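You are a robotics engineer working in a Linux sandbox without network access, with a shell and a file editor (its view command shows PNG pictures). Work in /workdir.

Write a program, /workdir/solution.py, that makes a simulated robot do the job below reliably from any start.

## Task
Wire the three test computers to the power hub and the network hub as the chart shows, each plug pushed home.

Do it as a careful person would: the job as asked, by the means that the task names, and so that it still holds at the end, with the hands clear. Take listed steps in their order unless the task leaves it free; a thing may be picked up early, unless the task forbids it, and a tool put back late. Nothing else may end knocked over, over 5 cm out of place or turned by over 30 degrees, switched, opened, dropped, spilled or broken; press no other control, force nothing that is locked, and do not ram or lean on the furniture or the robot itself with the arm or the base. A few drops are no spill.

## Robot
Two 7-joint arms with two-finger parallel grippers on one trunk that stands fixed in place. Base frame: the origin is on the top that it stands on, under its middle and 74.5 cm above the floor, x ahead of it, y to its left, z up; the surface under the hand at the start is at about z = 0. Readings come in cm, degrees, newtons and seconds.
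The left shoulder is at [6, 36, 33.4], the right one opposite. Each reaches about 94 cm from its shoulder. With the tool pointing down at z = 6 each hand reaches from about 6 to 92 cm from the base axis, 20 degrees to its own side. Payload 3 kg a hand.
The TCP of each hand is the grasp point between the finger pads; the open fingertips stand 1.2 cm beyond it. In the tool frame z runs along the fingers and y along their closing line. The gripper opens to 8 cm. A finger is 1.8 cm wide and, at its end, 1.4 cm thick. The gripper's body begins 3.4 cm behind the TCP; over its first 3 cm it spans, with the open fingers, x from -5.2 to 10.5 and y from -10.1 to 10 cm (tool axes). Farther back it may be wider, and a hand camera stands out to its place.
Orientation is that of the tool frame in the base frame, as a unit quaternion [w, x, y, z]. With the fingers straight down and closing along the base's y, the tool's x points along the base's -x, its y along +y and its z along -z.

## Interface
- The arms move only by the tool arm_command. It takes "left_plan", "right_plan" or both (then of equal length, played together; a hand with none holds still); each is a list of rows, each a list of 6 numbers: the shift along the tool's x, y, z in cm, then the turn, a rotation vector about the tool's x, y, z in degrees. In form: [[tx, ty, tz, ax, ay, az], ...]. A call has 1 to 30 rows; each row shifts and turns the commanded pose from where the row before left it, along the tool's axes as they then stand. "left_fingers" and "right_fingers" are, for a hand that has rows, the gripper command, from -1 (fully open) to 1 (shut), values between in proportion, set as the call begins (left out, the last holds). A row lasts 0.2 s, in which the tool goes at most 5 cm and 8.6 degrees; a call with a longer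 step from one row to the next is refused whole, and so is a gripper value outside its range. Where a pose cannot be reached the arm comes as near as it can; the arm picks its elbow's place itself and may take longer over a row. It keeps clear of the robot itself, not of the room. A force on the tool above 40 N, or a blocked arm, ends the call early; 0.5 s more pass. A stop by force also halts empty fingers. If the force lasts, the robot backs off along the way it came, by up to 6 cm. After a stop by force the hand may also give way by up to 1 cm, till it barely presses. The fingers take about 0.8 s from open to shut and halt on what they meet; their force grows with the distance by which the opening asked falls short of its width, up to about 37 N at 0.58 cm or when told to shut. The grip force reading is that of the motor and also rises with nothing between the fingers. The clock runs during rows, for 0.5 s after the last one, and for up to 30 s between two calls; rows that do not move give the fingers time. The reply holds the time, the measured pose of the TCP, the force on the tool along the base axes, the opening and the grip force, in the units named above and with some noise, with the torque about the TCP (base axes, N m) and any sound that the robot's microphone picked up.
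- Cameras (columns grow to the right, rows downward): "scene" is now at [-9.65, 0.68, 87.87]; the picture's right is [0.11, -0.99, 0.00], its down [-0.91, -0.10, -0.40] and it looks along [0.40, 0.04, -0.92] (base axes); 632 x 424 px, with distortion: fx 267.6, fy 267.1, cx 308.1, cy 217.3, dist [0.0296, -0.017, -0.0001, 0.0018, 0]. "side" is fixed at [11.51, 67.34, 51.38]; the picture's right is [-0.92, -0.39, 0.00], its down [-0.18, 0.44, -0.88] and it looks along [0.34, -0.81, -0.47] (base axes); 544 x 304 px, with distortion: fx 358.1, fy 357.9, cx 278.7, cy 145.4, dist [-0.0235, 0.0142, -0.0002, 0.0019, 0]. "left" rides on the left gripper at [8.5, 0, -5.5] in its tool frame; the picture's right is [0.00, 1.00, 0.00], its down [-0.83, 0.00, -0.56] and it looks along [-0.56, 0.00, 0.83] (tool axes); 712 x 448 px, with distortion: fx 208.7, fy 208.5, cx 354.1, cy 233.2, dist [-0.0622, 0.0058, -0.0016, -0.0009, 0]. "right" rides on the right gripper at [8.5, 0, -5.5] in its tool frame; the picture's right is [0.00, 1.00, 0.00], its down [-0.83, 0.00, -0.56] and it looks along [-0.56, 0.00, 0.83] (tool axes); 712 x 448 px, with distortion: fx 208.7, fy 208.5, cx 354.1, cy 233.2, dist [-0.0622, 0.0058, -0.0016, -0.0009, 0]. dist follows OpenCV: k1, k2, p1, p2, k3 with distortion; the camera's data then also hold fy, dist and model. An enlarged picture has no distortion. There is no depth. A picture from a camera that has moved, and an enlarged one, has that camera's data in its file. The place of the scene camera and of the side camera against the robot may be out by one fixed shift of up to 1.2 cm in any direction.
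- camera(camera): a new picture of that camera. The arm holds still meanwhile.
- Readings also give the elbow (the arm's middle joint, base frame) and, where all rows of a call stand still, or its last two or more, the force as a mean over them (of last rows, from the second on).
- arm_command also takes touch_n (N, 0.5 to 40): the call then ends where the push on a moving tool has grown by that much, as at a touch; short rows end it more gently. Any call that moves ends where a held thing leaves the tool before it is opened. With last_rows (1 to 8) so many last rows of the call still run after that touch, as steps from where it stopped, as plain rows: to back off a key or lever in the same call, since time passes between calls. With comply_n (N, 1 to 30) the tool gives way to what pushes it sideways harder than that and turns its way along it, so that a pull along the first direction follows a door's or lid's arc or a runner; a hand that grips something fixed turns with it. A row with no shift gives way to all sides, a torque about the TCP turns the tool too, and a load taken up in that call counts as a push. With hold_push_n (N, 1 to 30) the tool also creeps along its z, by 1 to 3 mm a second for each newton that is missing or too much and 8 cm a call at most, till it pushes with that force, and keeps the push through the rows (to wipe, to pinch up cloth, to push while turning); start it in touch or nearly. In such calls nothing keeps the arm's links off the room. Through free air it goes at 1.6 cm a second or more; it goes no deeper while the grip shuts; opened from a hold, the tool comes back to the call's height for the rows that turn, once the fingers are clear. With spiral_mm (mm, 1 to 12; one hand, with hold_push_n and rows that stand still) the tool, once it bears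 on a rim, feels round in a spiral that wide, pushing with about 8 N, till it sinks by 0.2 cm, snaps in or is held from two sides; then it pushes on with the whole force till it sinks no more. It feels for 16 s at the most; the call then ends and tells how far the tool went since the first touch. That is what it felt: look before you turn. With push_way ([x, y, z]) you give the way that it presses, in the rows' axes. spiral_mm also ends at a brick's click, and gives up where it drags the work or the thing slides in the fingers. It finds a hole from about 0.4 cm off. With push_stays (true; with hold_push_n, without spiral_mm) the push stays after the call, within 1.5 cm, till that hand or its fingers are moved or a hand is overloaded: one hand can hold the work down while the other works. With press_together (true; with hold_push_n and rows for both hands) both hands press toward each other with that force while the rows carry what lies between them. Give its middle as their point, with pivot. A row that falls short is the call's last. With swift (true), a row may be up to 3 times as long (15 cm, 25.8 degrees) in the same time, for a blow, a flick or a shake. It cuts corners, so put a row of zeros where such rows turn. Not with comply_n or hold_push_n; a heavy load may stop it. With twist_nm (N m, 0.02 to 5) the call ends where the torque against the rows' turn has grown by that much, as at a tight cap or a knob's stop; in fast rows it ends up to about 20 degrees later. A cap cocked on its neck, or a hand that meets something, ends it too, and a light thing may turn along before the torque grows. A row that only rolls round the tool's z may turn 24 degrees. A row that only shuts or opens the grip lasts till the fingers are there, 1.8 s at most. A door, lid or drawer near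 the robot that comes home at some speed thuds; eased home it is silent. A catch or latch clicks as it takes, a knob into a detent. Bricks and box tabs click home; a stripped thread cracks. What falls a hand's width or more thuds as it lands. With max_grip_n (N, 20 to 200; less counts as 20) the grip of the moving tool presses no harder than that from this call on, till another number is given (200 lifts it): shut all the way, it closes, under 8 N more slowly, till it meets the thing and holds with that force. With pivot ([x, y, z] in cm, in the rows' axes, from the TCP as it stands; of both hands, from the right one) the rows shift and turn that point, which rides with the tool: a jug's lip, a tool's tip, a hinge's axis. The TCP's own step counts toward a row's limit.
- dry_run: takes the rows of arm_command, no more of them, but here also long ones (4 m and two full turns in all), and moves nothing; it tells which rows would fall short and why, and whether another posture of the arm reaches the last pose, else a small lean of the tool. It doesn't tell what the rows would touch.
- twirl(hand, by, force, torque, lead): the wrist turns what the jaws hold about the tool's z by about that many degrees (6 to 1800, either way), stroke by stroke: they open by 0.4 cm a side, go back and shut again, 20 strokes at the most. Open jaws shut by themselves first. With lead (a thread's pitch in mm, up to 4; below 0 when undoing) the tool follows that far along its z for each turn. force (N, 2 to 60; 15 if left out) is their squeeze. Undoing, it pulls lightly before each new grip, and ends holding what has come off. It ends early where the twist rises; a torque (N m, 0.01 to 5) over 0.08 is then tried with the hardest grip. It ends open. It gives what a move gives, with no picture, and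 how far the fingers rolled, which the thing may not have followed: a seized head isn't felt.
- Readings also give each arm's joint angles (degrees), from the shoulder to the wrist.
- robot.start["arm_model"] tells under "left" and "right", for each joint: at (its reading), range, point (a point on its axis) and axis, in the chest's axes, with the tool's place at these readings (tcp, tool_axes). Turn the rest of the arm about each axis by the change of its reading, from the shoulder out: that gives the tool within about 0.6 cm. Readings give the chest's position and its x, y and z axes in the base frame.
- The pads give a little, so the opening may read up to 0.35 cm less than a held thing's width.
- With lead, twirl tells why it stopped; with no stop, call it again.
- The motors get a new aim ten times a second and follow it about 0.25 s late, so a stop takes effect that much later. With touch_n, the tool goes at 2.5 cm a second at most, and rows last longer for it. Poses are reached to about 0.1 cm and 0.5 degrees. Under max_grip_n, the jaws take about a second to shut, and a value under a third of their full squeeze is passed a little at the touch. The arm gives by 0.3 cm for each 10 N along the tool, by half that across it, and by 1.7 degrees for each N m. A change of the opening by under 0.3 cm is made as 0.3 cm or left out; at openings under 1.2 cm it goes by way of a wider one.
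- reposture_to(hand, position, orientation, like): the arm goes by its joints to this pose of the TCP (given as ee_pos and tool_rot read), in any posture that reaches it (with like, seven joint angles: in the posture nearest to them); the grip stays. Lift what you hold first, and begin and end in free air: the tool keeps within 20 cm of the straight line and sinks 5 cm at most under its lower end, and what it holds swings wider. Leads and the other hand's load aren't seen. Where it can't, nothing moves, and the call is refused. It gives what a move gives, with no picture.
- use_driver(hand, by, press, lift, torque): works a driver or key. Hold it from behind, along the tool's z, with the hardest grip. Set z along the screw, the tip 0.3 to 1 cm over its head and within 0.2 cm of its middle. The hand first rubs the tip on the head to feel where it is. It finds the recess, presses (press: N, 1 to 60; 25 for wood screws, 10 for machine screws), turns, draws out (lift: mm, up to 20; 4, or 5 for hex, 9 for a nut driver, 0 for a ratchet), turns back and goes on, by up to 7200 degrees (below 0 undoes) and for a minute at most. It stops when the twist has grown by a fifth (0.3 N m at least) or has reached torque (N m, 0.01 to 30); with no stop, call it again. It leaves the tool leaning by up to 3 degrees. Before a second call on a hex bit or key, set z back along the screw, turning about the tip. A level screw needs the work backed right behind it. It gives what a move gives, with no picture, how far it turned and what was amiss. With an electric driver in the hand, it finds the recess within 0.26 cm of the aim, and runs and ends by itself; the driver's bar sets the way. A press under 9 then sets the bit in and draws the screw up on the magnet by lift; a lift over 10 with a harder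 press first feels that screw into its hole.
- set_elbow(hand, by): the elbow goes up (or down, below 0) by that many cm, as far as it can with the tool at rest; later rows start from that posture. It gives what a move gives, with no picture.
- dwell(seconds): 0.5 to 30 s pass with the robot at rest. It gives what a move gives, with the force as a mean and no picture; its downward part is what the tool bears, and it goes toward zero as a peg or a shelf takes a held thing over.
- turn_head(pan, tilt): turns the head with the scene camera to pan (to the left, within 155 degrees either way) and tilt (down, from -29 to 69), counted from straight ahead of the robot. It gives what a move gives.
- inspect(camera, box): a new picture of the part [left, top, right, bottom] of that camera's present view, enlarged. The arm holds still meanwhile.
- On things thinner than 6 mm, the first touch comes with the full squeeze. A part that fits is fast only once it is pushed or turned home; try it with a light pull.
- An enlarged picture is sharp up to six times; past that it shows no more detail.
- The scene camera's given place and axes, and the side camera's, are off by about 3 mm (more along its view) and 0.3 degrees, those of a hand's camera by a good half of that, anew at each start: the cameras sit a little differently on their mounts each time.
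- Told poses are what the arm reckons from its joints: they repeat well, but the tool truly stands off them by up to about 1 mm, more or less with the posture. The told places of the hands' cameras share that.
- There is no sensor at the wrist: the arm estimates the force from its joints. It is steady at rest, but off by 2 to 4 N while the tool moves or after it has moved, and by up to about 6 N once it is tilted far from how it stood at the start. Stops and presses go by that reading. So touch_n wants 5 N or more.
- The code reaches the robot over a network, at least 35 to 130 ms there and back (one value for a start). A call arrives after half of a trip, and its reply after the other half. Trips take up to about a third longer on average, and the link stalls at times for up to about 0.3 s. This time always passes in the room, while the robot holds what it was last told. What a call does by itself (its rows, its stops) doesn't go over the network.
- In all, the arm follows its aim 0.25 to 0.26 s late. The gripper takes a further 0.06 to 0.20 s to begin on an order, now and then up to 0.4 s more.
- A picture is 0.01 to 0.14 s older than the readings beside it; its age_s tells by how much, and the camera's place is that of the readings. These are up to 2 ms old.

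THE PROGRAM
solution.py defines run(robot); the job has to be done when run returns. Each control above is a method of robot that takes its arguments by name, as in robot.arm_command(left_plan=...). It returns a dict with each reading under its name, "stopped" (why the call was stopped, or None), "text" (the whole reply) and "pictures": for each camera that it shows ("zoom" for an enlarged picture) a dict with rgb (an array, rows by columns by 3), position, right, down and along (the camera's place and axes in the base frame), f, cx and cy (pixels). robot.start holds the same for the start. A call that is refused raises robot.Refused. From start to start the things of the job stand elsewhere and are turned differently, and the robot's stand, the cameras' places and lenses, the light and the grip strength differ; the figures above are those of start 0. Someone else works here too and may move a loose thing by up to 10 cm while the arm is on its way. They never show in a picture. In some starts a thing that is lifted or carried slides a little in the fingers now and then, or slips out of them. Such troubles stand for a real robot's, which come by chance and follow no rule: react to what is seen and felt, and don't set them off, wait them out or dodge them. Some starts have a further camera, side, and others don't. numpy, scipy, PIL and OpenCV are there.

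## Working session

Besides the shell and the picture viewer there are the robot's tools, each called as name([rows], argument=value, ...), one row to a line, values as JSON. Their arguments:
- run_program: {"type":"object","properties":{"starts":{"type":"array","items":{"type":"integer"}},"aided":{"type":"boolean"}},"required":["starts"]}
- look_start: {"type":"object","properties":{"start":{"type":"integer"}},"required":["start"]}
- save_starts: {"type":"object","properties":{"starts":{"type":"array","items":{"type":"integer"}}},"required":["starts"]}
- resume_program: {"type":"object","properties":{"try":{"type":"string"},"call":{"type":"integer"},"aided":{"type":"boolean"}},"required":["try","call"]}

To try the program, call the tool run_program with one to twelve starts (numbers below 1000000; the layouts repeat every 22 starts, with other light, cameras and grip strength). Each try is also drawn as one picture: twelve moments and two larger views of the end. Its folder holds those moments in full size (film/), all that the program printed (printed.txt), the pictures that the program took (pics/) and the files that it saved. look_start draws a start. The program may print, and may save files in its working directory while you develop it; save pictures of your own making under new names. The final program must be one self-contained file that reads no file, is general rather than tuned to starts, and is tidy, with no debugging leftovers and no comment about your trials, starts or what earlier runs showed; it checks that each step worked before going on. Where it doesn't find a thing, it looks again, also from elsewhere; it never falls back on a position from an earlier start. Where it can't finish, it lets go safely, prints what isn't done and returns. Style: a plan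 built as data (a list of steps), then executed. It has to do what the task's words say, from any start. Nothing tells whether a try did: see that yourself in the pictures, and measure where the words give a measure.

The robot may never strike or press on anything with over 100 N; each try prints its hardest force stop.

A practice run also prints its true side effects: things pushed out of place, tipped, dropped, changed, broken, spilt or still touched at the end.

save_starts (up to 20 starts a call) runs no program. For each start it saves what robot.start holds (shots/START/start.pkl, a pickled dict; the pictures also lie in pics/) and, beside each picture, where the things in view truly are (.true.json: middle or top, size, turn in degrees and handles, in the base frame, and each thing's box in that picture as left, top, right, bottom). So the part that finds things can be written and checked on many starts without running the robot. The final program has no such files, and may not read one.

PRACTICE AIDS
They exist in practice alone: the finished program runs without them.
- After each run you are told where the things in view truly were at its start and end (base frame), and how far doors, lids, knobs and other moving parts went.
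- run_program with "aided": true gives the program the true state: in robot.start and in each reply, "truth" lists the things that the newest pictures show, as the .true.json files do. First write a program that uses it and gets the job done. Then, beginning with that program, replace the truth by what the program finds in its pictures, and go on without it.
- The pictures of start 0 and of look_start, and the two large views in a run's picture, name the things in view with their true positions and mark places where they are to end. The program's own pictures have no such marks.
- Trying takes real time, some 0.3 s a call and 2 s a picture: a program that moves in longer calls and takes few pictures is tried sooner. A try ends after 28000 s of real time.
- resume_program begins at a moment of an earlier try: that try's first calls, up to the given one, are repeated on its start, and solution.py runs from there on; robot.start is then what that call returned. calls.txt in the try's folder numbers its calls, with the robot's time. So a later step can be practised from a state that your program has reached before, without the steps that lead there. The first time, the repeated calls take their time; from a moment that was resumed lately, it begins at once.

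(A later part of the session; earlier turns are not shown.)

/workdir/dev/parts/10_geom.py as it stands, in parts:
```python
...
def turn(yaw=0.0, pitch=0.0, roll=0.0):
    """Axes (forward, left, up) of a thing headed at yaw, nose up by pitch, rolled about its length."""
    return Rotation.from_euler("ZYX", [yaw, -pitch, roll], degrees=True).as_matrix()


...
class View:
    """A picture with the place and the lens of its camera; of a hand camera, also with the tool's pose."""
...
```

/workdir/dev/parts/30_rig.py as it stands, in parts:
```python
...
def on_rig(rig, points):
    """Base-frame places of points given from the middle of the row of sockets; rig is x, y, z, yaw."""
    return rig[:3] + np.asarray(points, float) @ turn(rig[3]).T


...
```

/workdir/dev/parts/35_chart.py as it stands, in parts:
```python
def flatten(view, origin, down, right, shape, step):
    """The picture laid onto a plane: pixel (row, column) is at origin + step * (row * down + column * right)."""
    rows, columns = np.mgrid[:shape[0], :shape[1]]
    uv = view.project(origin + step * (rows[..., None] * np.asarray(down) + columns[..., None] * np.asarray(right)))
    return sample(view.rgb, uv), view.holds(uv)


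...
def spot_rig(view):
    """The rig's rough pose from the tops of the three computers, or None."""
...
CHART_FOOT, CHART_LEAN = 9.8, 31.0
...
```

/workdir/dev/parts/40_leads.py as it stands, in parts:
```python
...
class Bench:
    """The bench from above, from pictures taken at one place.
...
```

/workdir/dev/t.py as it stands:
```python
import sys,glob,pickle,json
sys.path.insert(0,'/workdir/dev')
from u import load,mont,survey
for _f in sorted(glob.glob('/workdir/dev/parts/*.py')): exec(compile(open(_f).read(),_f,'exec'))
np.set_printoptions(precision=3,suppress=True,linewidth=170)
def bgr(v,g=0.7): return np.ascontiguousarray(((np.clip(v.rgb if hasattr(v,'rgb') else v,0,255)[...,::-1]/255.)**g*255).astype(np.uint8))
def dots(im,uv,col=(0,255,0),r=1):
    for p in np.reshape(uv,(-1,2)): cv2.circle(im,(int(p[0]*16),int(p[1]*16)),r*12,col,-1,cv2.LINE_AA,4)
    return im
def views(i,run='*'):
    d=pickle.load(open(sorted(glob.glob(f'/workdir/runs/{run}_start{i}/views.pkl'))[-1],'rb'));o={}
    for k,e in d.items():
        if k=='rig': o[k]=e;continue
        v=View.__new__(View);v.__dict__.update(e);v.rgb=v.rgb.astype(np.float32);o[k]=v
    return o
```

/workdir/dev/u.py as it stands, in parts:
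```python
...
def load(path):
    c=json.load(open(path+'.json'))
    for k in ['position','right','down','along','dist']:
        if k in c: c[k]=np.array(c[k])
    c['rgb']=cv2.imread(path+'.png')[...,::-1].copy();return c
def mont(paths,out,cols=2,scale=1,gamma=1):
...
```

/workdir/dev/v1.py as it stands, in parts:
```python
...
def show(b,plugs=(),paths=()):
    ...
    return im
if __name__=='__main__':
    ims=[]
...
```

```bash
cd /workdir && cut -c1-260 runs/012_start0/log.txt; echo; cat runs/012_start2/log.txt; ls runs/012_start2 runs/012_start2/pics
```

```text
  #10 measure_sockets -> True [40.51 -6.97  4.21 -0.14] [-0.03  0.19 -0.03]
  #15 loose_leads B01 black -> ((<black round [31.2  4.8] y10 s0.96 w0.96> <black flat [32.2  8.2] y5 s0.91 w1.39>) (<black flat [34.1 -0.8] y-3 s0.91 w1.48> <black round [34.5 -4.3] y-2 s0.93 w1.09>) (<black round [31.6 15.4] y-16 s0.89 w0.91> <black round [3
  #15 loose_leads B01 red -> ((<red patch [ 32.9 -23.5] y10 s0.99 w1.37> <red patch [ 32. -19.] y10 s1.00 w1.35>))
  #15 loose_leads B01 yellow -> ((<yellow patch [ 33.8 -27.6] y1 s0.98 w1.42> <yellow patch [ 34.  -32.2] y0 s0.95 w1.44>))
  #15 loose_leads B01 blue -> ((<blue patch [ 32.3 -13.4] y-13 s1.00 w1.48> <blue patch [33.4 -8.9] y-12 s1.00 w1.54>))
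  #15 plan_wiring -> ((POWER 2-yellow 5 V [34.28 -2.57]) (red NET-NETWORK 1 [ 32.44 -21.25]) (blue NET-NETWORK 3 [ 32.84 -11.13]) (POWER 3-blue 5 V [31.73  6.5 ]) (POWER 1-red 5 V [32.33 17.52]) (yellow NET-NETWORK 2 [ 33.89 -29.86]))
  #18 loose_leads B02 black -> ((<black round [31.2  4.7] y10 s0.96 w0.96> <black flat [32.3  8.2] y5 s0.91 w1.39>) (<black round [34.4 -4.3] y-1 s0.91 w1.04> <black flat [34.1 -0.9] y-3 s0.90 w1.53>) (<black round [31.6 15.3] y-17 s0.88 w0.91> <black flat [33
  #20 look_closely -> (B03 <black round [34.5 -4.3] y-2 s0.97 w1.15>)
  #20 choose_grasp -> G([34.3 -4.3  1.4] y-2 p4 o2.0 b0.0 direct c1.0)
  #22 still_there B04 -> True
  #25 pick_up -> True 1.01 0.06
      heard#31 snap [39.2  -5.17  5.1 ]
  #34 push_in yellow 5 V -> True
  #37 loose_leads B05 black -> ((<black round [31.6 15.4] y-17 s0.90 w0.86> <black flat [33.1 19.6] y-16 s0.81 w1.33>) (<black flat [32.2  8.2] y5 s0.91 w1.40> <black round [31.2  4.8] y10 s0.96 w0.96>) (<black flat [35.3 -0.7] y11 s0.90 w1.56> <black round [4
  #39 look_closely -> (B06 <black flat [35.3 -0.7] y11 s0.91 w1.64>)
  #39 choose_grasp -> G([34.9 -0.7  1.5] y11 p12 o2.5 b0.0 direct c0.1)
  #41 still_there B07 -> True
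  #44 pick_up -> True 1.52 0.05
      heard#50 snap [38.97 11.25  5.28]
  #53 push_in POWER 2 -> True
  #53 connect POWER 2-yellow 5 V -> True t=81 

  #56 loose_leads B08 red -> ((<red patch [ 32.9 -23.5] y10 s1.00 w1.37> <red patch [ 32. -19.] y10 s1.00 w1.40>))
  #58 look_closely -> (B09 <red patch [ 33.  -23.5] y11 s1.00 w1.44>)
  #58 choose_grasp -> G([ 32.9 -23.5   1.4] y11 p-4 o2.3 b0.0 direct c0.7)
  #60 still_there B10 -> True
  #63 pick_up -> True 1.32 0.09
      stop#69 the force on the tool changed by as much as was asked; the c [ 39.23 -21.83   5.04]
      heard#69 snap [ 39.23 -21.83   5.04]
  #72 push_in NETWORK 1 -> True
  #75 loose_leads B11 red -> ((<red patch [ 34. -17.] y23 s1.00 w1.36> <red patch [ 40.2 -23. ] y-0 s1.00 w0.00 @NETWORK 1>))
  #77 look_closely -> (B12 <red patch [ 34.  -16.9] y24 s1.00 w1.45>)
  #77 choose_grasp -> G([ 30.9 -18.3   1.4] y24 p-4 o1.2 b3.3 c3.8)
  #79 still_there B13 -> True
  #82 pick_up -> True 0.24 0.03
  #87 put_down P([ 30.1 -17.9   1.4] y-0 p-4) 0.00 ->
  #91 loose_leads B14 red -> ((<red patch [ 34.5 -16.9] y12 s1.00 w1.37> <red patch [ 40.1 -23. ] y-0 s1.00 w0.00 @NETWORK 1>))
  #93 look_closely -> (B15 <red patch [ 34.6 -16.9] y13 s1.00 w1.44>)
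  #93 choose_grasp -> G([ 34.3 -16.9   1.5] y13 p12 o2.3 b0.0 direct c1.6)
  #95 still_there B16 -> True
      stop#97 the force on the tool changed by as much as was asked; the c [ 34.42 -17.06   2.13]
  #98 pick_up -> False 2.33 5.86
  #102 loose_leads B17 red -> ((<red patch [ 34.5 -16.9] y12 s1.00 w1.37> <red patch [ 40.1 -23. ] y-0 s1.00 w0.00 @NETWORK 1>))
  #104 look_closely -> (B18 <red patch [ 34.6 -16.9] y13 s1.00 w1.44>)
  #104 choose_grasp -> G([ 34.2 -16.9   1.5] y13 p12 o2.3 b0.0 direct c3.5)
  #106 still_there B19 -> True
      stop#108 the force on the tool changed by as much as was asked; the c [ 34.39 -17.     2.1 ]
  #109 pick_up -> False 2.33 5.89
      stop#111 the arm was blocked (forearm on something outside); the comm [ 33.3  -13.76  18.89]
      elbow (8.80 -43.31 65.10)
  #113 loose_leads B20 red -> ()
  #116 loose_leads B21 red -> ((<red patch [ 34.4 -16.9] y11 s0.99 w1.43> <red patch [ 39.7 -24. ] y-0 s1.00 w0.00 @NETWORK 1>))
  #118 look_closely -> (B22 <red patch [ 34.5 -16.9] y13 s1.00 w1.44>)
  #118 choose_grasp -> G([ 31.3 -17.6   1.4] y13 p-4 o1.2 b3.3 c3.8)
  #120 still_there B23 -> True
  #123 pick_up -> True 0.26 0.02
  #128 put_down P([ 30.1 -17.9   1.4] y-0 p-4) 0.00 ->
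  #132 loose_leads B24 red -> ((<red patch [ 34.5 -17.1] y9 s0.99 w1.43> <red patch [ 39.7 -23.9] y-0 s1.00 w0.00 @NETWORK 1>))
  #134 look_closely -> (B25 <red patch [ 34.7 -17. ] y10 s1.00 w1.44>)
  #134 choose_grasp -> G([ 31.4 -17.6   1.4] y11 p-4 o1.2 b3.3 c3.8)
  #136 still_there B26 -> True
      stop#138 the force on the tool passed its limit at 40 N (the readings [ 31.41 -17.65   1.35]
  #139 pick_up -> True 0.24 -0.03
  #144 put_down P([ 30.1 -17.9   1.4] y-0 p-4) 0.00 ->
  #148 loose_leads B27 red -> ((<red patch [ 34.4 -17. ] y10 s0.99 w1.43> <red patch [ 39.7 -24. ] y-0 s1.00 w0.00 @NETWORK 1>))
  #150 look_closely -> (B28 <red patch [ 34.6 -17. ] y11 s1.00 w1.44>)
  #150 choose_grasp -> G([ 31.3 -17.7   1.4] y12 p-4 o1.2 b3.3 c3.8)
  #152 still_there B29 -> True
  #155 pick_up -> True 0.24 -0.03
  #160 put_down P([ 30.1 -17.9   1.4] y-0 p-4) 0.00 ->
  #164 loose_leads B30 red -> ((<red patch [ 34.4 -17. ] y10 s0.99 w1.43> <red patch [ 39.7 -24. ] y-0 s1.00 w0.00 @NETWORK 1>))
  #166 look_closely -> (B31 <red patch [ 34.6 -17. ] y11 s1.00 w1.44>)
  #166 choose_grasp -> G([ 31.3 -17.7   1.4] y12 p-4 o1.2 b3.3 c3.8)
  #168 still_there B32 -> True
  #171 pick_up -> True 0.24 0.02
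  #176 put_down P([ 30.1 -17.9   1.4] y-0 p-4) 0.00 ->
  #180 loose_leads B33 red -> ((<red patch [ 34.4 -17.1] y10 s0.99 w1.42> <red patch [ 39.7 -24. ] y-0 s1.00 w0.00 @NETWORK 1>))
  #182 look_closely -> (B34 <red patch [ 34.6 -17. ] y12 s1.00 w1.44>)
  #182 choose_grasp -> G([ 31.2 -17.7   1.4] y12 p-4 o1.2 b3.3 c3.8)
  #184 still_there B35 -> True
  #187 pick_up -> True 0.26 -0.02
  #192 put_down P([ 30.1 -17.9   1.4] y-0 p-4) 0.00 ->
  #196 loose_leads B36 red -> ((<red patch [ 34.5 -17. ] y11 s0.99 w1.43> <red patch [ 39.6 -24. ] y-0 s1.00 w0.00 @NETWORK 1>))
  #198 look_closely -> (B37 <red patch [ 34.6 -16.9] y12 s1.00 w1.44>)
  #198 choose_grasp -> G([ 31.3 -17.6   1.4] y13 p-4 o1.2 b3.3 c3.8)
  #200 still_there B38 -> True
      stop#202 the force on the tool changed by as much as was asked; the c [ 31.31 -17.58   1.33]
  #203 pick_up -> True 0.24 -0.05
  #208 put_down P([ 30.1 -17.9   1.4] y-0 p-4) 0.00 ->
  #212 loose_leads B39 red -> ((<red patch [ 34.6 -17. ] y10 s0.99 w1.43> <red patch [ 39.6 -24. ] y-0 s1.00 w0.00 @NETWORK 1>))
  #214 look_closely -> (B40 <red patch [ 34.7 -17. ] y12 s1.00 w1.45>)
  #214 choose_grasp -> G([ 31.4 -17.7   1.4] y15 p-4 o1.2 b3.3 c3.8)
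  #216 still_there B41 -> True
  #219 pick_up -> True 0.26 -0.01
  #224 put_down P([ 30.1 -17.9   1.4] y-0 p-4) 0.00 ->
  #228 loose_leads B42 red -> ((<red patch [ 34.6 -17.1] y10 s0.99 w1.42> <red patch [ 39.7 -24. ] y-0 s1.00 w0.00 @NETWORK 1>))
  #230 look_closely -> (B43 <red patch [ 34.7 -17. ] y12 s1.00 w1.44>)
  #230 choose_grasp -> G([ 31.4 -17.7   1.4] y12 p-4 o1.2 b3.3 c3.8)
  #232 still_there B44 -> True
  #235 pick_up -> True 0.26 -0.05
  #240 put_down P([ 30.1 -17.9   1.4] y-0 p-4) 0.00 ->
  #244 loose_leads B45 red -> ((<red patch [ 34.4 -17.1] y10 s0.99 w1.43> <red patch [ 39.7 -23.9] y-0 s1.00 w0.00 @NETWORK 1>))
  #246 look_closely -> (B46 <red patch [ 34.6 -17. ] y11 s1.00 w1.44>)
  #246 choose_grasp -> G([ 31.3 -17.7   1.4] y12 p-4 o1.2 b3.3 c3.8)
  #248 still_there B47 -> True
  #251 pick_up -> True 0.26 -0.03
  #256 put_down P([ 30.1 -17.9   1.4] y-0 p-4) 0.00 ->
  #256 connect red NET-NETWORK 1 -> False t=386 

  #260 loose_leads B48 blue -> ((<blue patch [33.3 -8.9] y-12 s1.00 w1.54> <blue patch [ 32.3 -13.4] y-10 s1.00 w1.48>))
  #262 look_closely -> (B49 <blue patch [ 32.4 -13.4] y-10 s1.00 w1.44>)
  #262 choose_grasp -> G([ 32.2 -13.4   1.4] y-10 p4 o2.3 b0.0 direct c0.1)
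  #264 still_there B50 -> True
  #267 pick_up -> True 1.32 -0.03
      stop#273 the force on the tool changed by as much as was asked; the c [ 39.04 -28.65   4.95]
      heard#273 snap [ 39.04 -28.65   4.95]
  #276 push_in NETWORK 3 -> True
  #279 loose_leads B51 blue -> ((<blue patch [ 34.4 -10.3] y50 s1.00 w1.52> <blue patch [ 40.1 -30.5] y-0 s1.00 w0.00 @NETWORK 3>))
  #281 look_closely -> (B52 <blue patch [ 34.4 -10.3] y51 s1.00 w1.45>)
  #281 choose_grasp -> G([ 34.  -10.5   1.5] y31 p20 o3.0 b0.0 direct c1.2)
  #283 still_there B53 -> True
  #286 pick_up -> True 1.32 0.05
      stop#292 the force on the tool changed by as much as was asked; the c [ 38.58 -16.83   5.22]
      heard#292 snap [ 38.58 -16.83   5.22]
  #295 push_in blue NET -> True
  #295 connect blue NET-NETWORK 3 -> True t=447 

  #298 loose_leads B54 black -> ((<black round [31.2  4.7] y10 s0.94 w0.96> <black flat [32.3  8.1] y6 s0.89 w1.45>) (<black round [31.5 15.2] y-17 s0.87 w0.86> <black flat [32.9 19.5] y-18 s0.80 w1.33>))
  #300 look_closely -> (B55 <black flat [31.9  8.4] y6 s0.81 w1.55>)
  #300 choose_grasp -> G([31.7  8.4  1.4] y6 p4 o2.4 b0.0 direct c5.0)
  #302 still_there B56 -> True
  #305 pick_up -> True 1.52 0.24
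      stop#311 the force on the tool changed by as much as was asked; the c [38.71  7.82  5.27]
      heard#311 snap [38.71  7.82  5.27]
  #314 push_in POWER 3 -> True
  #317 loose_leads B57 black -> ((<black round [35.6  3. ] y-2 s0.94 w0.96> <black flat [40.2  9.3] y-0 s1.00 w0.00 @POWER 3>) (<black round [31.5 15.3] y-16 s0.88 w0.85> <black round [32.9 19.5] y-18 s0.81 w1.28>))
  #319 look_closely -> (B58 <black round [35.6  3. ] y-4 s1.00 w1.09>)
  #319 choose_grasp -> G([35.2  3.   1.5] y-4 p12 o1.9 b0.0 direct c0.1)
  #321 still_there B59 -> True
  #324 pick_up -> True 1.01 0.01
      stop#330 the force on the tool changed by as much as was asked; the c [ 38.99 -13.27   5.09]
      heard#330 snap [ 38.99 -13.27   5.09]
  #333 push_in blue 5 V -> True
  #333 connect POWER 3-blue 5 V -> True t=509 

  #336 loose_leads B60 black -> ((<black round [31.5 15.3] y-16 s0.87 w0.86> <black round [32.9 19.5] y-18 s0.80 w1.28>))
  #338 look_closely -> (B61 <black round [31.6 15.2] y-18 s0.99 w1.14>)
  #338 choose_grasp -> G([31.4 15.3  1.4] y-18 p4 o2.0 b0.0 direct c0.0)
  #340 still_there B62 -> True
  #343 pick_up -> True 1.01 0.10
      heard#349 snap [39.15  2.82  5.11]
  #352 push_in red 5 V -> True
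  #355 loose_leads B63 black -> ((<black flat [34.2 18.6] y46 s0.90 w1.44> <black round [40.2  3.8] y-0 s1.00 w0.00 @red 5 V>))
  #357 look_closely -> (B64 <black flat [34.1 18.6] y45 s0.93 w1.65>)
  #357 choose_grasp -> G([31.5 16.1  1.5] y30 p12 o1.7 b3.3 c3.9)
  #359 still_there B65 -> True
  #362 pick_up -> True 0.26 -0.03
  #367 put_down P([26.9 16.1  1.5] y-0 p12) 0.00 ->
  #371 loose_leads B66 black -> ((<black flat [30.  17.8] y52 s0.94 w1.43> <black round [40.2  3.8] y-0 s1.00 w0.00 @red 5 V>))
  #373 look_closely -> (B67 <black flat [29.9 17.8] y51 s0.96 w1.59>)
  #373 choose_grasp -> G([29.7 17.5  1.5] y44 p12 o2.7 b0.0 direct c0.2)
  #375 still_there B68 -> True
  #378 pick_up -> True 1.50 0.01
      heard#384 snap [39.02 14.65  5.23]
  #387 push_in POWER 1 -> True
  #387 connect POWER 1-red 5 V -> True t=596 

  #390 loose_leads B69 yellow -> ((<yellow patch [ 33.8 -27.6] y1 s0.97 w1.42> <yellow patch [ 33.9 -32.2] y0 s0.96 w1.39>))
  #392 look_closely -> (B70 <yellow patch [ 33.9 -27.4] y1 s0.89 w1.25>)
  #392 choose_grasp -> G([ 27.8 -27.7   1.6] y3 p-21 o1.2 b6.3 c11.0)
  #394 still_there B71 -> True
      stop#396 the force on the tool changed by as much as was asked; the c [ 28.03 -27.72   1.84]
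  #399 pick_up -> False 1.21 5.83
  #403 loose_leads B72 yellow -> ((<yellow patch [ 33.8 -27.6] y-0 s0.98 w1.42> <yellow patch [ 33.9 -32.2] y0 s0.96 w1.34>))
  #405 look_closely -> (B73 <yellow patch [ 33.9 -27.4] y1 s0.88 w1.25>)
  #405 choose_grasp -> G([ 24.  -27.7   1.6] y13 p-30 o1.7 b10.3 c12.3)
  #407 still_there B74 -> True
  #410 pick_up -> True 0.31 -0.06
      heard#412 pop [ 19.58 -13.93   7.39]
      stop#413 the force on the tool changed by as much as was asked; the c [ 19.61 -13.98   1.89]
  #415 put_down P([ 19.6 -13.9   1.6] y-0 p-30) 0.00 ->
  #419 loose_leads B75 yellow -> ((<yellow patch [ 29.  -16.8] y-20 s1.00 w1.42> <yellow patch [ 29.6 -27.8] y-37 s1.00 w0.96>))
  #421 look_closely -> (B76 <yellow patch [ 29.7 -27.6] y-33 s1.00 w1.44>)
  #421 choose_grasp -> G([ 23.  -23.2   1.6] y6 p-30 o2.3 b8.3 c5.6)
  #423 still_there B77 -> True
  #426 pick_up -> True 0.18 -0.08
  #431 put_down P([17.6 -9.9  1.6] y-0 p-30) 0.00 ->
  #435 loose_leads B78 yellow -> ((<yellow patch [ 25.3 -10. ] y-2 s1.00 w1.41> <yellow patch [ 27.9 -14.8] y2 s1.00 w1.43>))
  #437 look_closely -> (B79 <yellow patch [ 25.5 -10. ] y-2 s1.00 w1.44>)
  #437 choose_grasp -> G([ 25.3 -10.    1.4] y-2 p4 o2.3 b0.0 direct c0.0)
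  #439 still_there B80 -> True
  #442 pick_up -> True 1.32 0.06
      stop#448 the force on the tool changed by as much as was asked; the c [39.15 -8.81  5.  ]
      heard#448 snap [39.15 -8.81  5.  ]
  #451 push_in yellow NET -> True
  #454 loose_leads B81 yellow -> ((<yellow patch [ 29.  -15.8] y-27 s0.99 w1.65> <yellow patch [40.2 -8.9] y-0 s1.00 w0.00 @yellow NET>))
  #456 look_closely -> (B82 <yellow patch [ 29.1 -15.8] y-28 s1.00 w1.65>)
  #456 choose_grasp -> G([21.7 -8.8  1.4] y-42 p4 o2.3 b10.3 c5.5)
  #458 still_there B83 -> True
  #461 pick_up -> True 0.26 -0.03
      heard#463 pop [11.   -4.95  7.49]
  #466 put_down P([11.  -4.9  1.4] y-0 p4) 0.00 ->
      stop#468 the arm was blocked (forearm on something outside); the comm [21.57 -6.43 22.72]
      elbow (10.40 -46.01 64.21)
  #470 loose_leads B84 yellow -> ((<yellow patch [29.7 -4.2] y-10 s1.00 w1.48> <yellow patch [42.5 -9.1] y-0 s1.00 w0.00 @yellow NET>))
  #472 look_closely -> (B85 <yellow patch [29.4 -4.2] y-10 s1.00 w1.54>)
  #472 choose_grasp -> G([25.  -3.3  1.4] y-14 p4 o1.2 b4.3 c4.1)
  #474 still_there B86 -> True
  #477 pick_up -> True 0.29 -0.01
  #482 put_down P([ 25.  -10.9   1.4] y-0 p4) 0.00 ->
  #486 loose_leads B87 yellow -> ((<yellow patch [22.  -7.9] y2 s1.00 w1.45> <yellow patch [40.1 -8.9] y-0 s1.00 w0.00 @yellow NET>))
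  #488 look_closely -> (B88 <yellow patch [22.2 -8. ] y2 s1.00 w1.45>)
  #488 choose_grasp -> G([22.  -8.   1.4] y2 p4 o2.3 b0.0 direct c0.0)
  #490 still_there B89 -> True
  #493 pick_up -> True 1.32 0.05
      stop#499 the force on the tool changed by as much as was asked; the c [ 39.02 -25.24   5.01]
      heard#499 snap [ 39.02 -25.24   5.01]
  #502 push_in NETWORK 2 -> True
  #502 connect yellow NET-NETWORK 2 -> True t=781 

  #505 loose_leads B90 black -> ()
  #505 loose_leads B90 red -> ((<red patch [ 33.3 -16.1] y-16 s0.97 w1.25> <red patch [ 40.1 -23. ] y-0 s1.00 w0.00 @NETWORK 1>))
  #505 loose_leads B90 yellow -> ()
  #505 loose_leads B90 blue -> ()
  #505 plan_wiring -> ((red NET-NETWORK 1 None))
  #508 loose_leads B91 red -> ((<red patch [ 33.2 -16.1] y-16 s0.96 w1.25> <red patch [ 40.1 -23.1] y-0 s1.00 w0.00 @NETWORK 1>))
  #510 look_closely -> (B92 <red patch [ 33.3 -16. ] y-15 s1.00 w1.24>)
  #510 choose_grasp -> G([ 27.2 -14.8   1.5] y-24 p-12 o1.7 b6.3 c8.1)
  #512 still_there B93 -> True
      stop#514 the force on the tool changed by as much as was asked; the c [ 27.16 -14.68   1.74]
  #515 pick_up -> True 0.29 0.27
  #520 put_down P([ 20.3 -10.9   1.5] y-0 p-12) 0.00 ->
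  #524 loose_leads B94 red -> ((<red patch [ 25.8 -13.5] y-25 s0.90 w1.61> <red patch [ 40.1 -23. ] y-0 s1.00 w0.00 @NETWORK 1>))
  #526 look_closely -> (B95 <red patch [ 25.9 -13.5] y-26 s0.89 w1.65>)
  #526 choose_grasp -> G([15.6 -9.9  1.6] y-4 p-21 o1.7 b11.3 c5.7)
  #528 still_there B96 -> True
  #531 pick_up -> True 0.31 -0.04
  #536 put_down P([22.4 -7.9  1.6] y-0 p-21) 0.00 ->
  #540 loose_leads B97 red -> ((<red patch [ 29.5 -14.2] y-74 s0.99 w1.43> <red patch [ 40.1 -23. ] y-0 s1.00 w0.00 @NETWORK 1>))
  #542 look_closely -> (B98 <red patch [ 29.6 -14.2] y-74 s1.00 w1.44>)
  #542 choose_grasp -> G([27.5 -9.2  1.4] y-41 p4 o1.2 b5.3 c5.4)
  #544 still_there B99 -> True
  #547 pick_up -> True 0.24 -0.03
      stop#550 the force on the tool changed by as much as was asked; the c [27.97 -7.91  1.57]
  #552 put_down P([28.  -7.9  1.4] y-0 p4) 0.00 ->
  #556 loose_leads B100 red -> ((<red patch [33.8 -7.4] y-23 s1.00 w1.40> <red patch [ 40.1 -23. ] y-0 s1.00 w0.00 @NETWORK 1>))
  #558 look_closely -> (B101 <red patch [33.9 -7.3] y-22 s1.00 w1.44>)
  #558 choose_grasp -> G([33.4 -7.1  1.5] y-22 p20 o2.3 b0.0 direct c0.8)
  #560 still_there B102 -> True
  #563 pick_up -> True 1.32 0.11
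      stop#569 the force on the tool changed by as much as was asked; the c [38.75 -0.78  5.28]
      heard#569 snap [38.75 -0.78  5.28]
  #572 push_in red NET -> True
  #572 connect red NET-NETWORK 1 -> True t=888 


  #12 measure_sockets -> True [40.43 -6.97  4.16  0.05] [ 0.22 -0.03  0.11]
runs/012_start2:
calls.txt
film
film.png
log.txt
pics
printed.txt
solution.py

runs/012_start2/pics:
000_left.json
000_left.png
000_right.json
000_right.png
000_scene.json
000_scene.png
000_side.json
000_side.png
007_zoom.json
007_zoom.png
010_zoom.json
010_zoom.png
012_zoom.json
012_zoom.png
015_zoom.json
015_zoom.png
017_zoom.json
017_zoom.png
019_zoom.json
019_zoom.png
022_zoom.json
022_zoom.png
024_zoom.json
024_zoom.png
```

View /workdir/runs/012_start0/film.png

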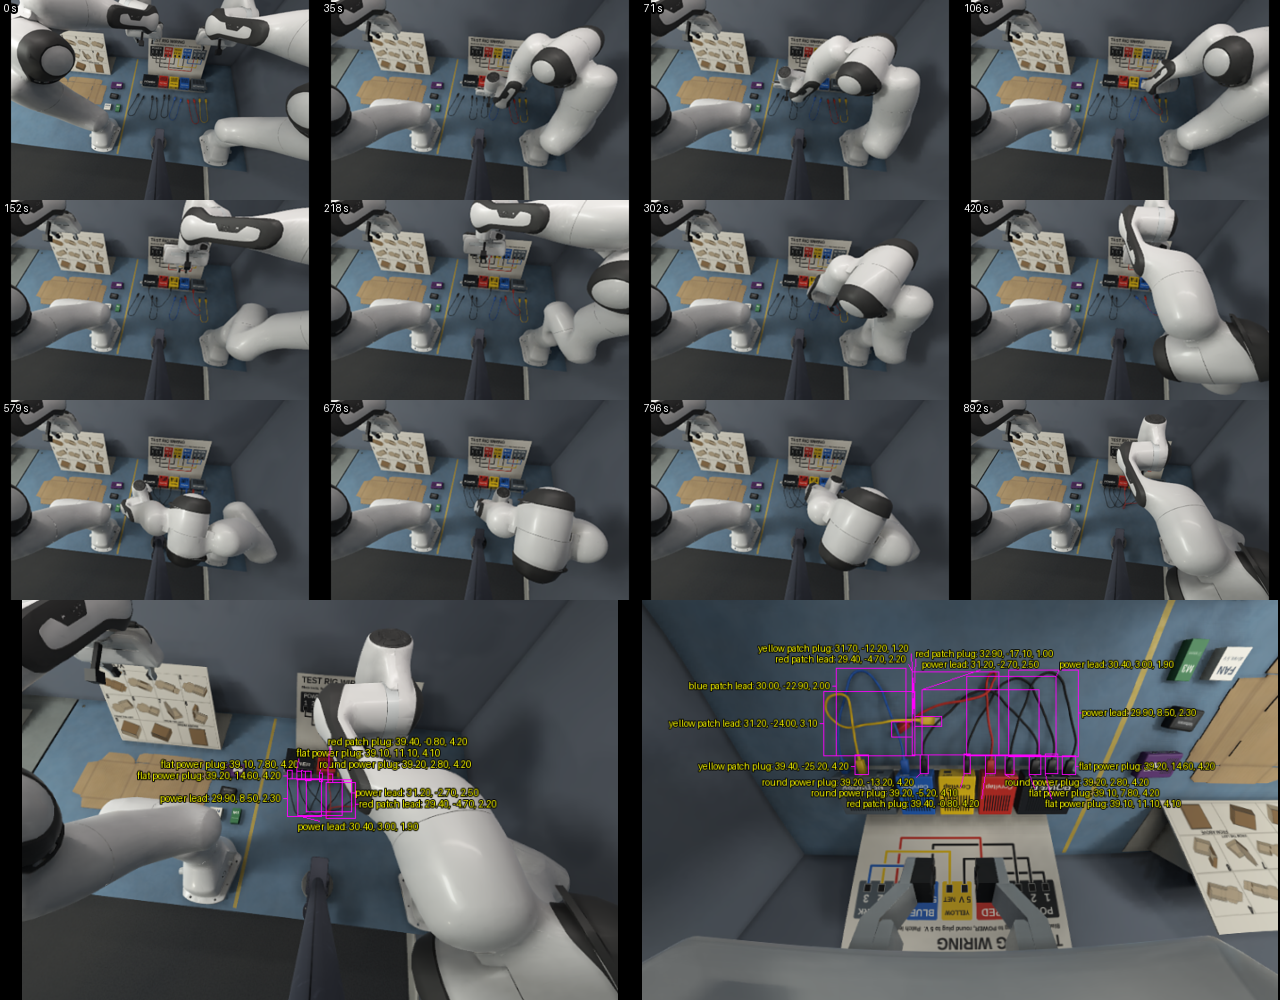

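```bash
cd /workdir && head -c 1500 runs/012_start0/calls.txt; cat > dev/b.py <<'EOF'
import sys;sys.path.insert(0,'/workdir/dev')
from v1 import *
def bench(run,n):
    vs,rig,middle,half,step,truth=pickle.load(open(f'/workdir/runs/{run}/b{n:02d}.pkl','rb'))
    V=[]
    for e in vs:
        v=View.__new__(View);v.__dict__.update(e);v.rgb=cv2.imdecode(e['rgb'],1).astype(np.float32);V.append(v)
    b=Bench(V,rig,middle,half,step);b.views=V;b.truth=truth;return b
def tag(im,s):
    cv2.putText(im,str(s),(5,18),0,0.6,(0,255,255),2);return im
if __name__=='__main__':
    run=sys.argv[1];ims=[]
    for a in sys.argv[2:]:
        n=int(a.rstrip('m'));b=bench(run,n)
        if a.endswith('m'): ims.append(tag(show(b),a))
        else:
            for v in b.views: ims.append(tag(cv2.rotate(bgr(v),cv2.ROTATE_180),a))
    mont(ims,'/workdir/tmp/a.png',2)
EOF
python dev/b.py 012_start0 15 16 70 73
```

```text
1 3.8 s arm_command
2 5.6 s arm_command
3 7.9 s arm_command
4 8.0 s inspect
5 9.2 s arm_command
6 9.4 s inspect
7 11.8 s arm_command
8 11.9 s inspect
9 14.9 s arm_command
10 15.1 s inspect
11 18.0 s arm_command
12 18.1 s inspect
13 19.8 s arm_command
14 19.9 s inspect
15 20.0 s inspect
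16 23.3 s arm_command
17 23.4 s inspect
18 23.6 s inspect
19 27.2 s arm_command
20 27.3 s inspect
21 29.4 s arm_command
22 29.5 s inspect
23 30.9 s arm_command
24 33.8 s arm_command
25 35.4 s arm_command
26 37.1 s arm_command
27 38.5 s arm_command
28 40.1 s arm_command
29 41.4 s arm_command
30 42.6 s arm_command
31 45.9 s arm_command
32 46.7 s arm_command
33 48.3 s arm_command
34 50.0 s arm_command
35 52.6 s arm_command
36 52.7 s inspect
37 52.9 s inspect
38 56.5 s arm_command
39 56.6 s inspect
40 58.9 s arm_command
41 59.1 s inspect
42 60.5 s arm_command
43 63.4 s arm_command
44 65.0 s arm_command
45 66.5 s arm_command
46 69.1 s arm_command
47 70.7 s arm_command
48 72.0 s arm_command
49 73.2 s arm_command
50 76.4 s arm_command
51 77.3 s arm_command
52 79.1 s arm_command
53 80.7 s arm_command
54 83.4 s arm_command
55 83.5 s inspect
56 83.7 s inspect
57 86.5 s arm_command
58 86.6 s inspect
59 88.4 s arm_command
60 88.6 s inspect
61 90.0 s arm_command
62 92.9 s arm_command
63 94.5 s arm_command
64 96.2 s arm_command
65 97.6 s arm_command
66 99.2 s arm_command
67 100.5 s arm_command
68 101.7 s arm_command
69 105.6 s arm_command
70 106.4 s arm_command
71 108.0 s arm_command
72 109.7 s arm_command
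7
```

View /workdir/tmp/a.png

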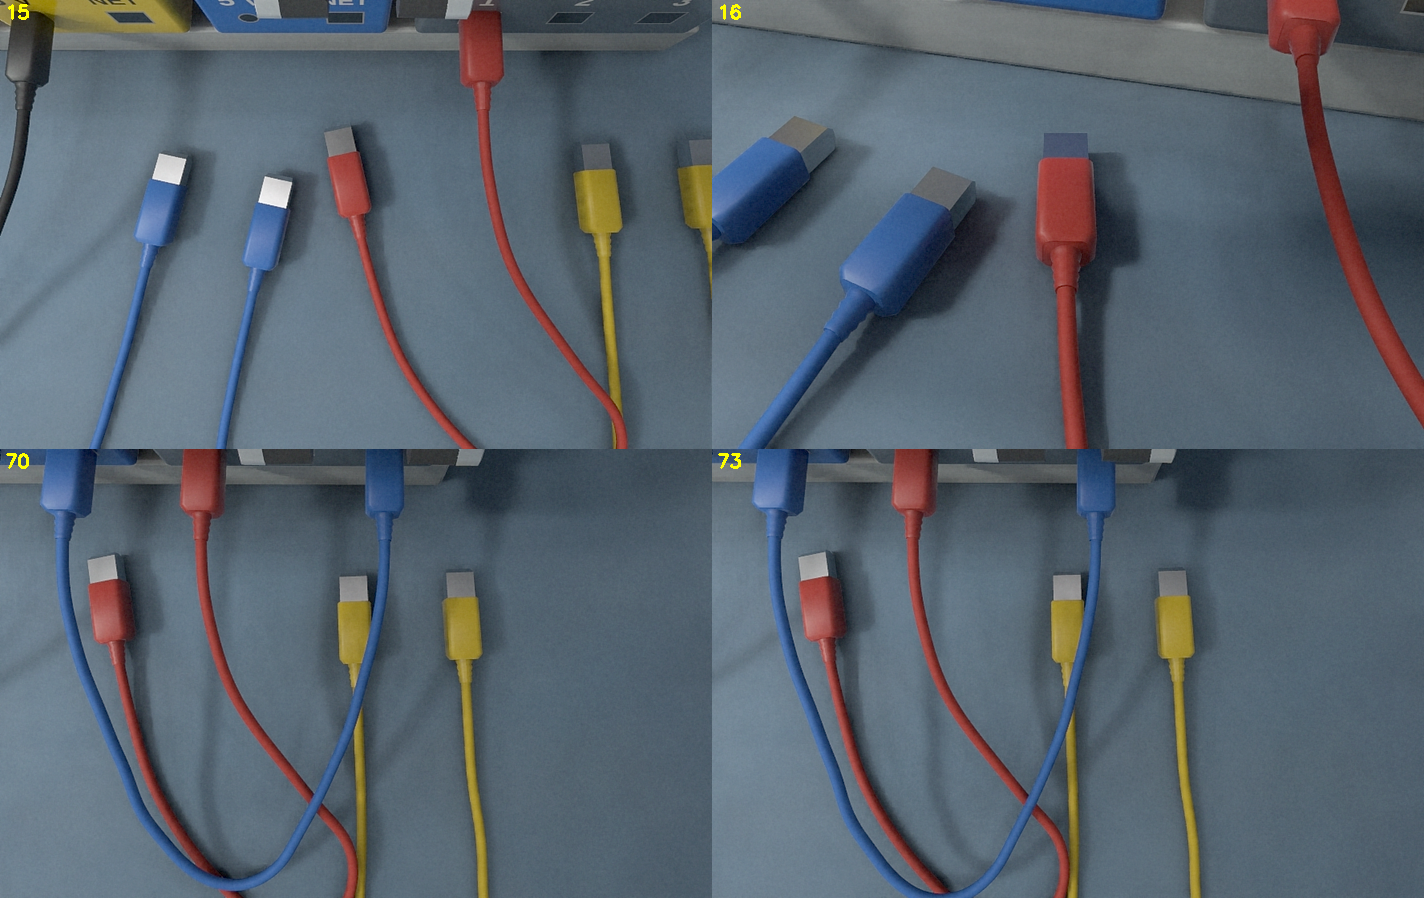

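```bash
cd /workdir && cat > tmp/c.py <<'EOF'
import sys;sys.path.insert(0,'/workdir/dev')
from b import *
rig=np.array([40.43,-6.97,4.16,0.05]);ims=[]
for n in (17,19,22,24):
    v=View(load(f'runs/012_start2/pics/{n:03d}_zoom'),[0.22,-0.03,0.11])
    per_cm, axes = 12, turn(rig[3])
    down = -axes @ turn(0, 90 - CHART_LEAN)[:, 0]
    corner = on_rig(rig, [CHART_FOOT, 20.0, -rig[2]]) - 21 * down
    rgb, _ = flatten(v, corner, down, -axes[:, 1], (17 * per_cm, 40 * per_cm), 1 / per_cm)
    rgb = cv2.GaussianBlur(rgb, (0, 0), 0.8)
    paper = cv2.dilate(cv2.blur(rgb, (5, 5)), np.ones((6 * per_cm, 2 * per_cm)), anchor=(per_cm, 0))
    shade = rgb / np.maximum(paper, 1.0)
    ink = shade.min(-1) < 0.68
    ims+=[bgr(rgb),np.dstack([ink*255]*3).astype(np.uint8)]
    if n==17: cv2.imwrite('tmp/b.png',bgr(v))
mont(ims,'tmp/a.png',2,1.3)
EOF
python tmp/c.py
```

```text
(no output)
```

View /workdir/tmp/a.png

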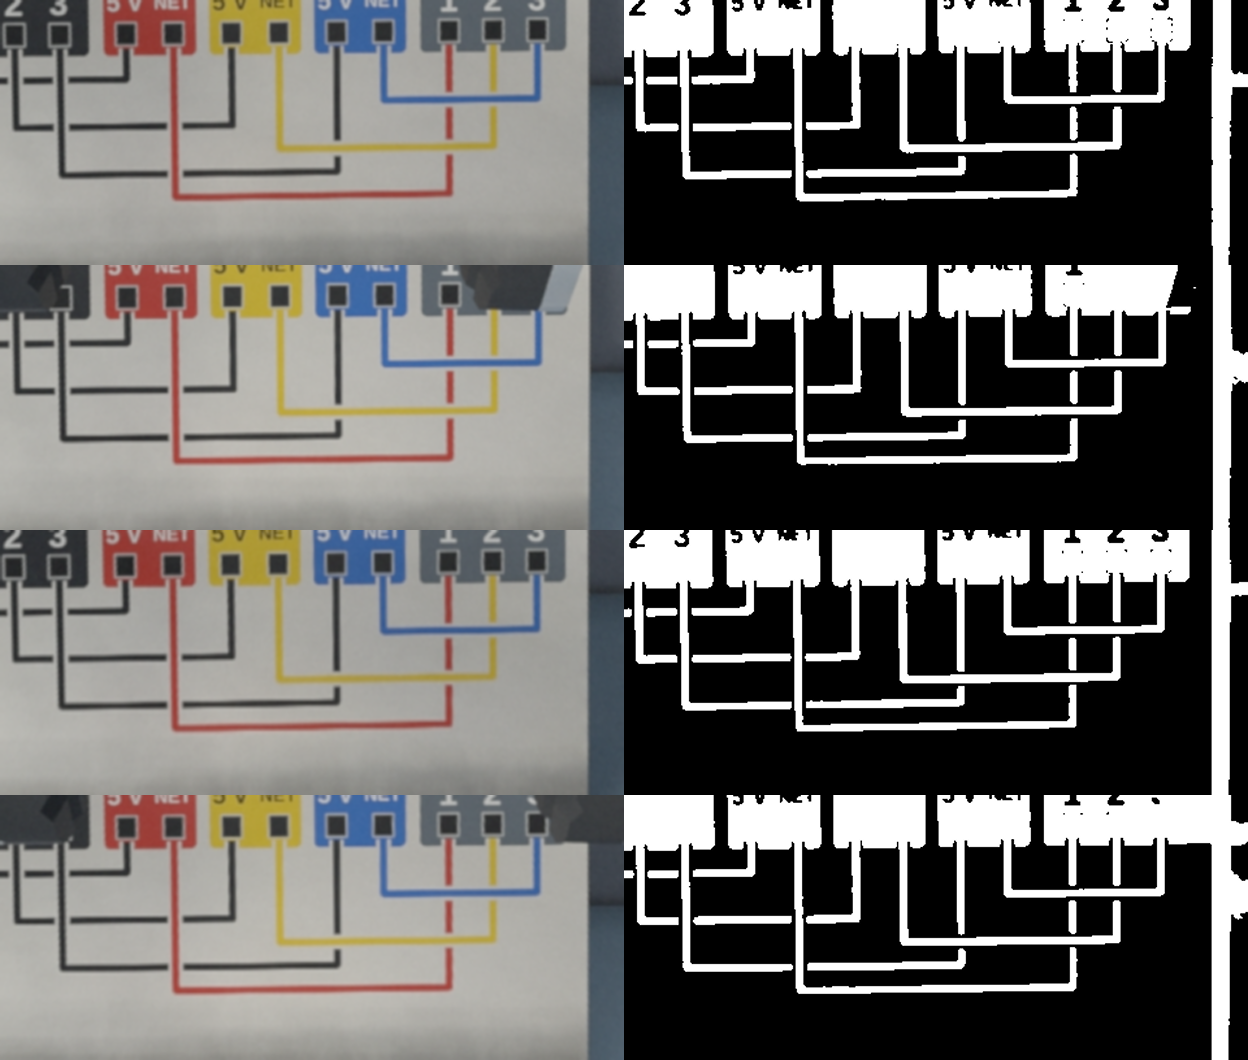

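```bash
cd /workdir && ls shots/0 shots/0/pics; python - <<'EOF'
import json
t=json.load(open('shots/2/pics/000_scene.true.json'))
print(type(t)); 
for e in (t if isinstance(t,list) else t.get('things',t)): print(str(e)[:200])
EOF
cat > tmp/c.py <<'EOF'
import sys;sys.path.insert(0,'/workdir/dev')
from b import *
ims=[]
for i in range(22):
    s=pickle.load(open(f'shots/{i}/start.pkl','rb'));v=View(s['pictures']['scene']);rig=spot_rig(v)
    per_cm, axes = 5, turn(rig[3])
    down = -axes @ turn(0, 90 - CHART_LEAN)[:, 0]
    corner = on_rig(rig, [CHART_FOOT, 30.0, -rig[2]]) - 30 * down
    rgb, _ = flatten(v, corner, down, -axes[:, 1], (30 * per_cm, 60 * per_cm), 1 / per_cm)
    ims.append(tag(bgr(rgb),i))
mont(ims,'tmp/a.png',4)
EOF
python tmp/c.py
```

```text
shots/0:
pics
start.pkl

shots/0/pics:
000_left.json
000_left.png
000_left.true.json
000_right.json
000_right.png
000_right.true.json
000_scene.json
000_scene.png
000_scene.true.json
000_side.json
000_side.png
000_side.true.json
<class 'dict'>
{'name': 'power lead', 'centre': [23.8, 25.7, 0.3], 'corners': [[17.9, 26.0, 0.2], [30.1, 20.7, 0.6], [31.8, 25.0, 0.5], [18.9, 29.6, 0.2]], 'top_z': 0.6, 'box': [220, 227, 254, 270]}
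{'name': 'flat power plug', 'centre': [33.7, 24.2, 0.5], 'size': [1.6, 0.9, 4.5], 'yaw': -112.0, 'tilt': 90, 'foot_top_z': [0.0, 0.9], 'box': [242, 216, 251, 227]}
{'name': 'round power plug', 'centre': [32.0, 19.9, 0.6], 'size': [1.1, 1.1, 4.6], 'yaw': -112.0, 'tilt': 90, 'foot_top_z': [0.0, 1.1], 'box': [254, 221, 262, 233]}
{'name': 'power lead', 'centre': [24.3, 8.5, 0.3], 'corners': [[18.1, 9.2, 0.2], [19.3, 5.6, 0.2], [32.4, 7.7, 0.6], [31.5, 12.2, 0.5]], 'top_z': 0.6, 'box': [280, 229, 300, 273]}
{'name': 'flat power plug', 'centre': [33.5, 12.6, 0.5], 'size': [1.6, 0.9, 4.5], 'yaw': -79.0, 'tilt': 90, 'foot_top_z': [0.0, 0.9], 'box': [277, 218, 283, 231]}
{'name': 'round power plug', 'centre': [34.4, 8.1, 0.6], 'size': [1.1, 1.1, 4.6], 'yaw': -79.0, 'tilt': 90, 'foot_top_z': [0.0, 1.1], 'box': [292, 216, 296, 229]}
{'name': 'power lead', 'centre': [21.6, -4.6, 0.3], 'corners': [[15.4, -5.0, 0.2], [16.7, -8.2, 0.2], [29.7, -4.0, 0.6], [28.1, 0.3, 0.5]], 'top_z': 0.6, 'box': [316, 238, 345, 285]}
{'name': 'flat power plug', 'centre': [30.0, 1.0, 0.5], 'size': [1.6, 0.9, 4.5], 'yaw': -69.0, 'tilt': 90, 'foot_top_z': [0.0, 0.9], 'box': [311, 230, 318, 242]}
{'name': 'round power plug', 'centre': [31.6, -3.3, 0.6], 'size': [1.1, 1.1, 4.6], 'yaw': -70.0, 'tilt': 90, 'foot_top_z': [0.0, 1.1], 'box': [326, 226, 331, 239]}
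{'name': 'red patch lead', 'centre': [25.2, -18.8, 0.3], 'corners': [[18.6, -19.3, 0.2], [32.5, -22.4, 0.6], [33.4, -17.9, 0.6], [18.8, -16.4, 0.2]], 'top_z': 0.6, 'box': [367, 231, 388, 277]}
{'name': 'red patch plug', 'centre': [35.6, -18.3, 0.6], 'size': [1.4, 1.2, 4.9], 'yaw': -101.0, 'tilt': 90, 'foot_top_z': [0.0, 1.2], 'box': [371, 217, 377, 231]}
{'name': 'red patch plug', 'centre': [34.7, -22.8, 0.6], 'size': [1.4, 1.2, 4.9], 'yaw': -101.0, 'tilt': 90, 'foot_top_z': [0.0, 1.2], 'box': [386, 221, 392, 234]}
{'name': 'yellow patch lead', 'centre': [24.8, -32.7, 0.3], 'corners': [[18.7, -32.6, 0.2], [31.6, -37.2, 0.6], [32.9, -32.8, 0.6], [19.7, -29.2, 0.2]], 'top_z': 0.6, 'box': [411, 235, 436, 279]}
{'name': 'yellow patch plug', 'centre': [35.1, -33.4, 0.6], 'size': [1.4, 1.2, 4.9], 'yaw': -107.0, 'tilt': 90, 'foot_top_z': [0.0, 1.2], 'box': [419, 221, 425, 235]}
{'name': 'yellow patch plug', 'centre': [33.7, -37.8, 0.6], 'size': [1.4, 1.2, 4.9], 'yaw': -107.0, 'tilt': 90, 'foot_top_z': [0.0, 1.2], 'box': [433, 226, 440, 240]}
{'name': 'blue patch lead', 'centre': [23.1, -12.4, 0.3], 'corners': [[16.7, -12.2, 0.2], [17.0, -14.7, 0.2], [31.2, -13.1, 0.6], [30.3, -8.6, 0.6]], 'top_z': 0.6, 'box': [345, 236, 367, 281]}
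```

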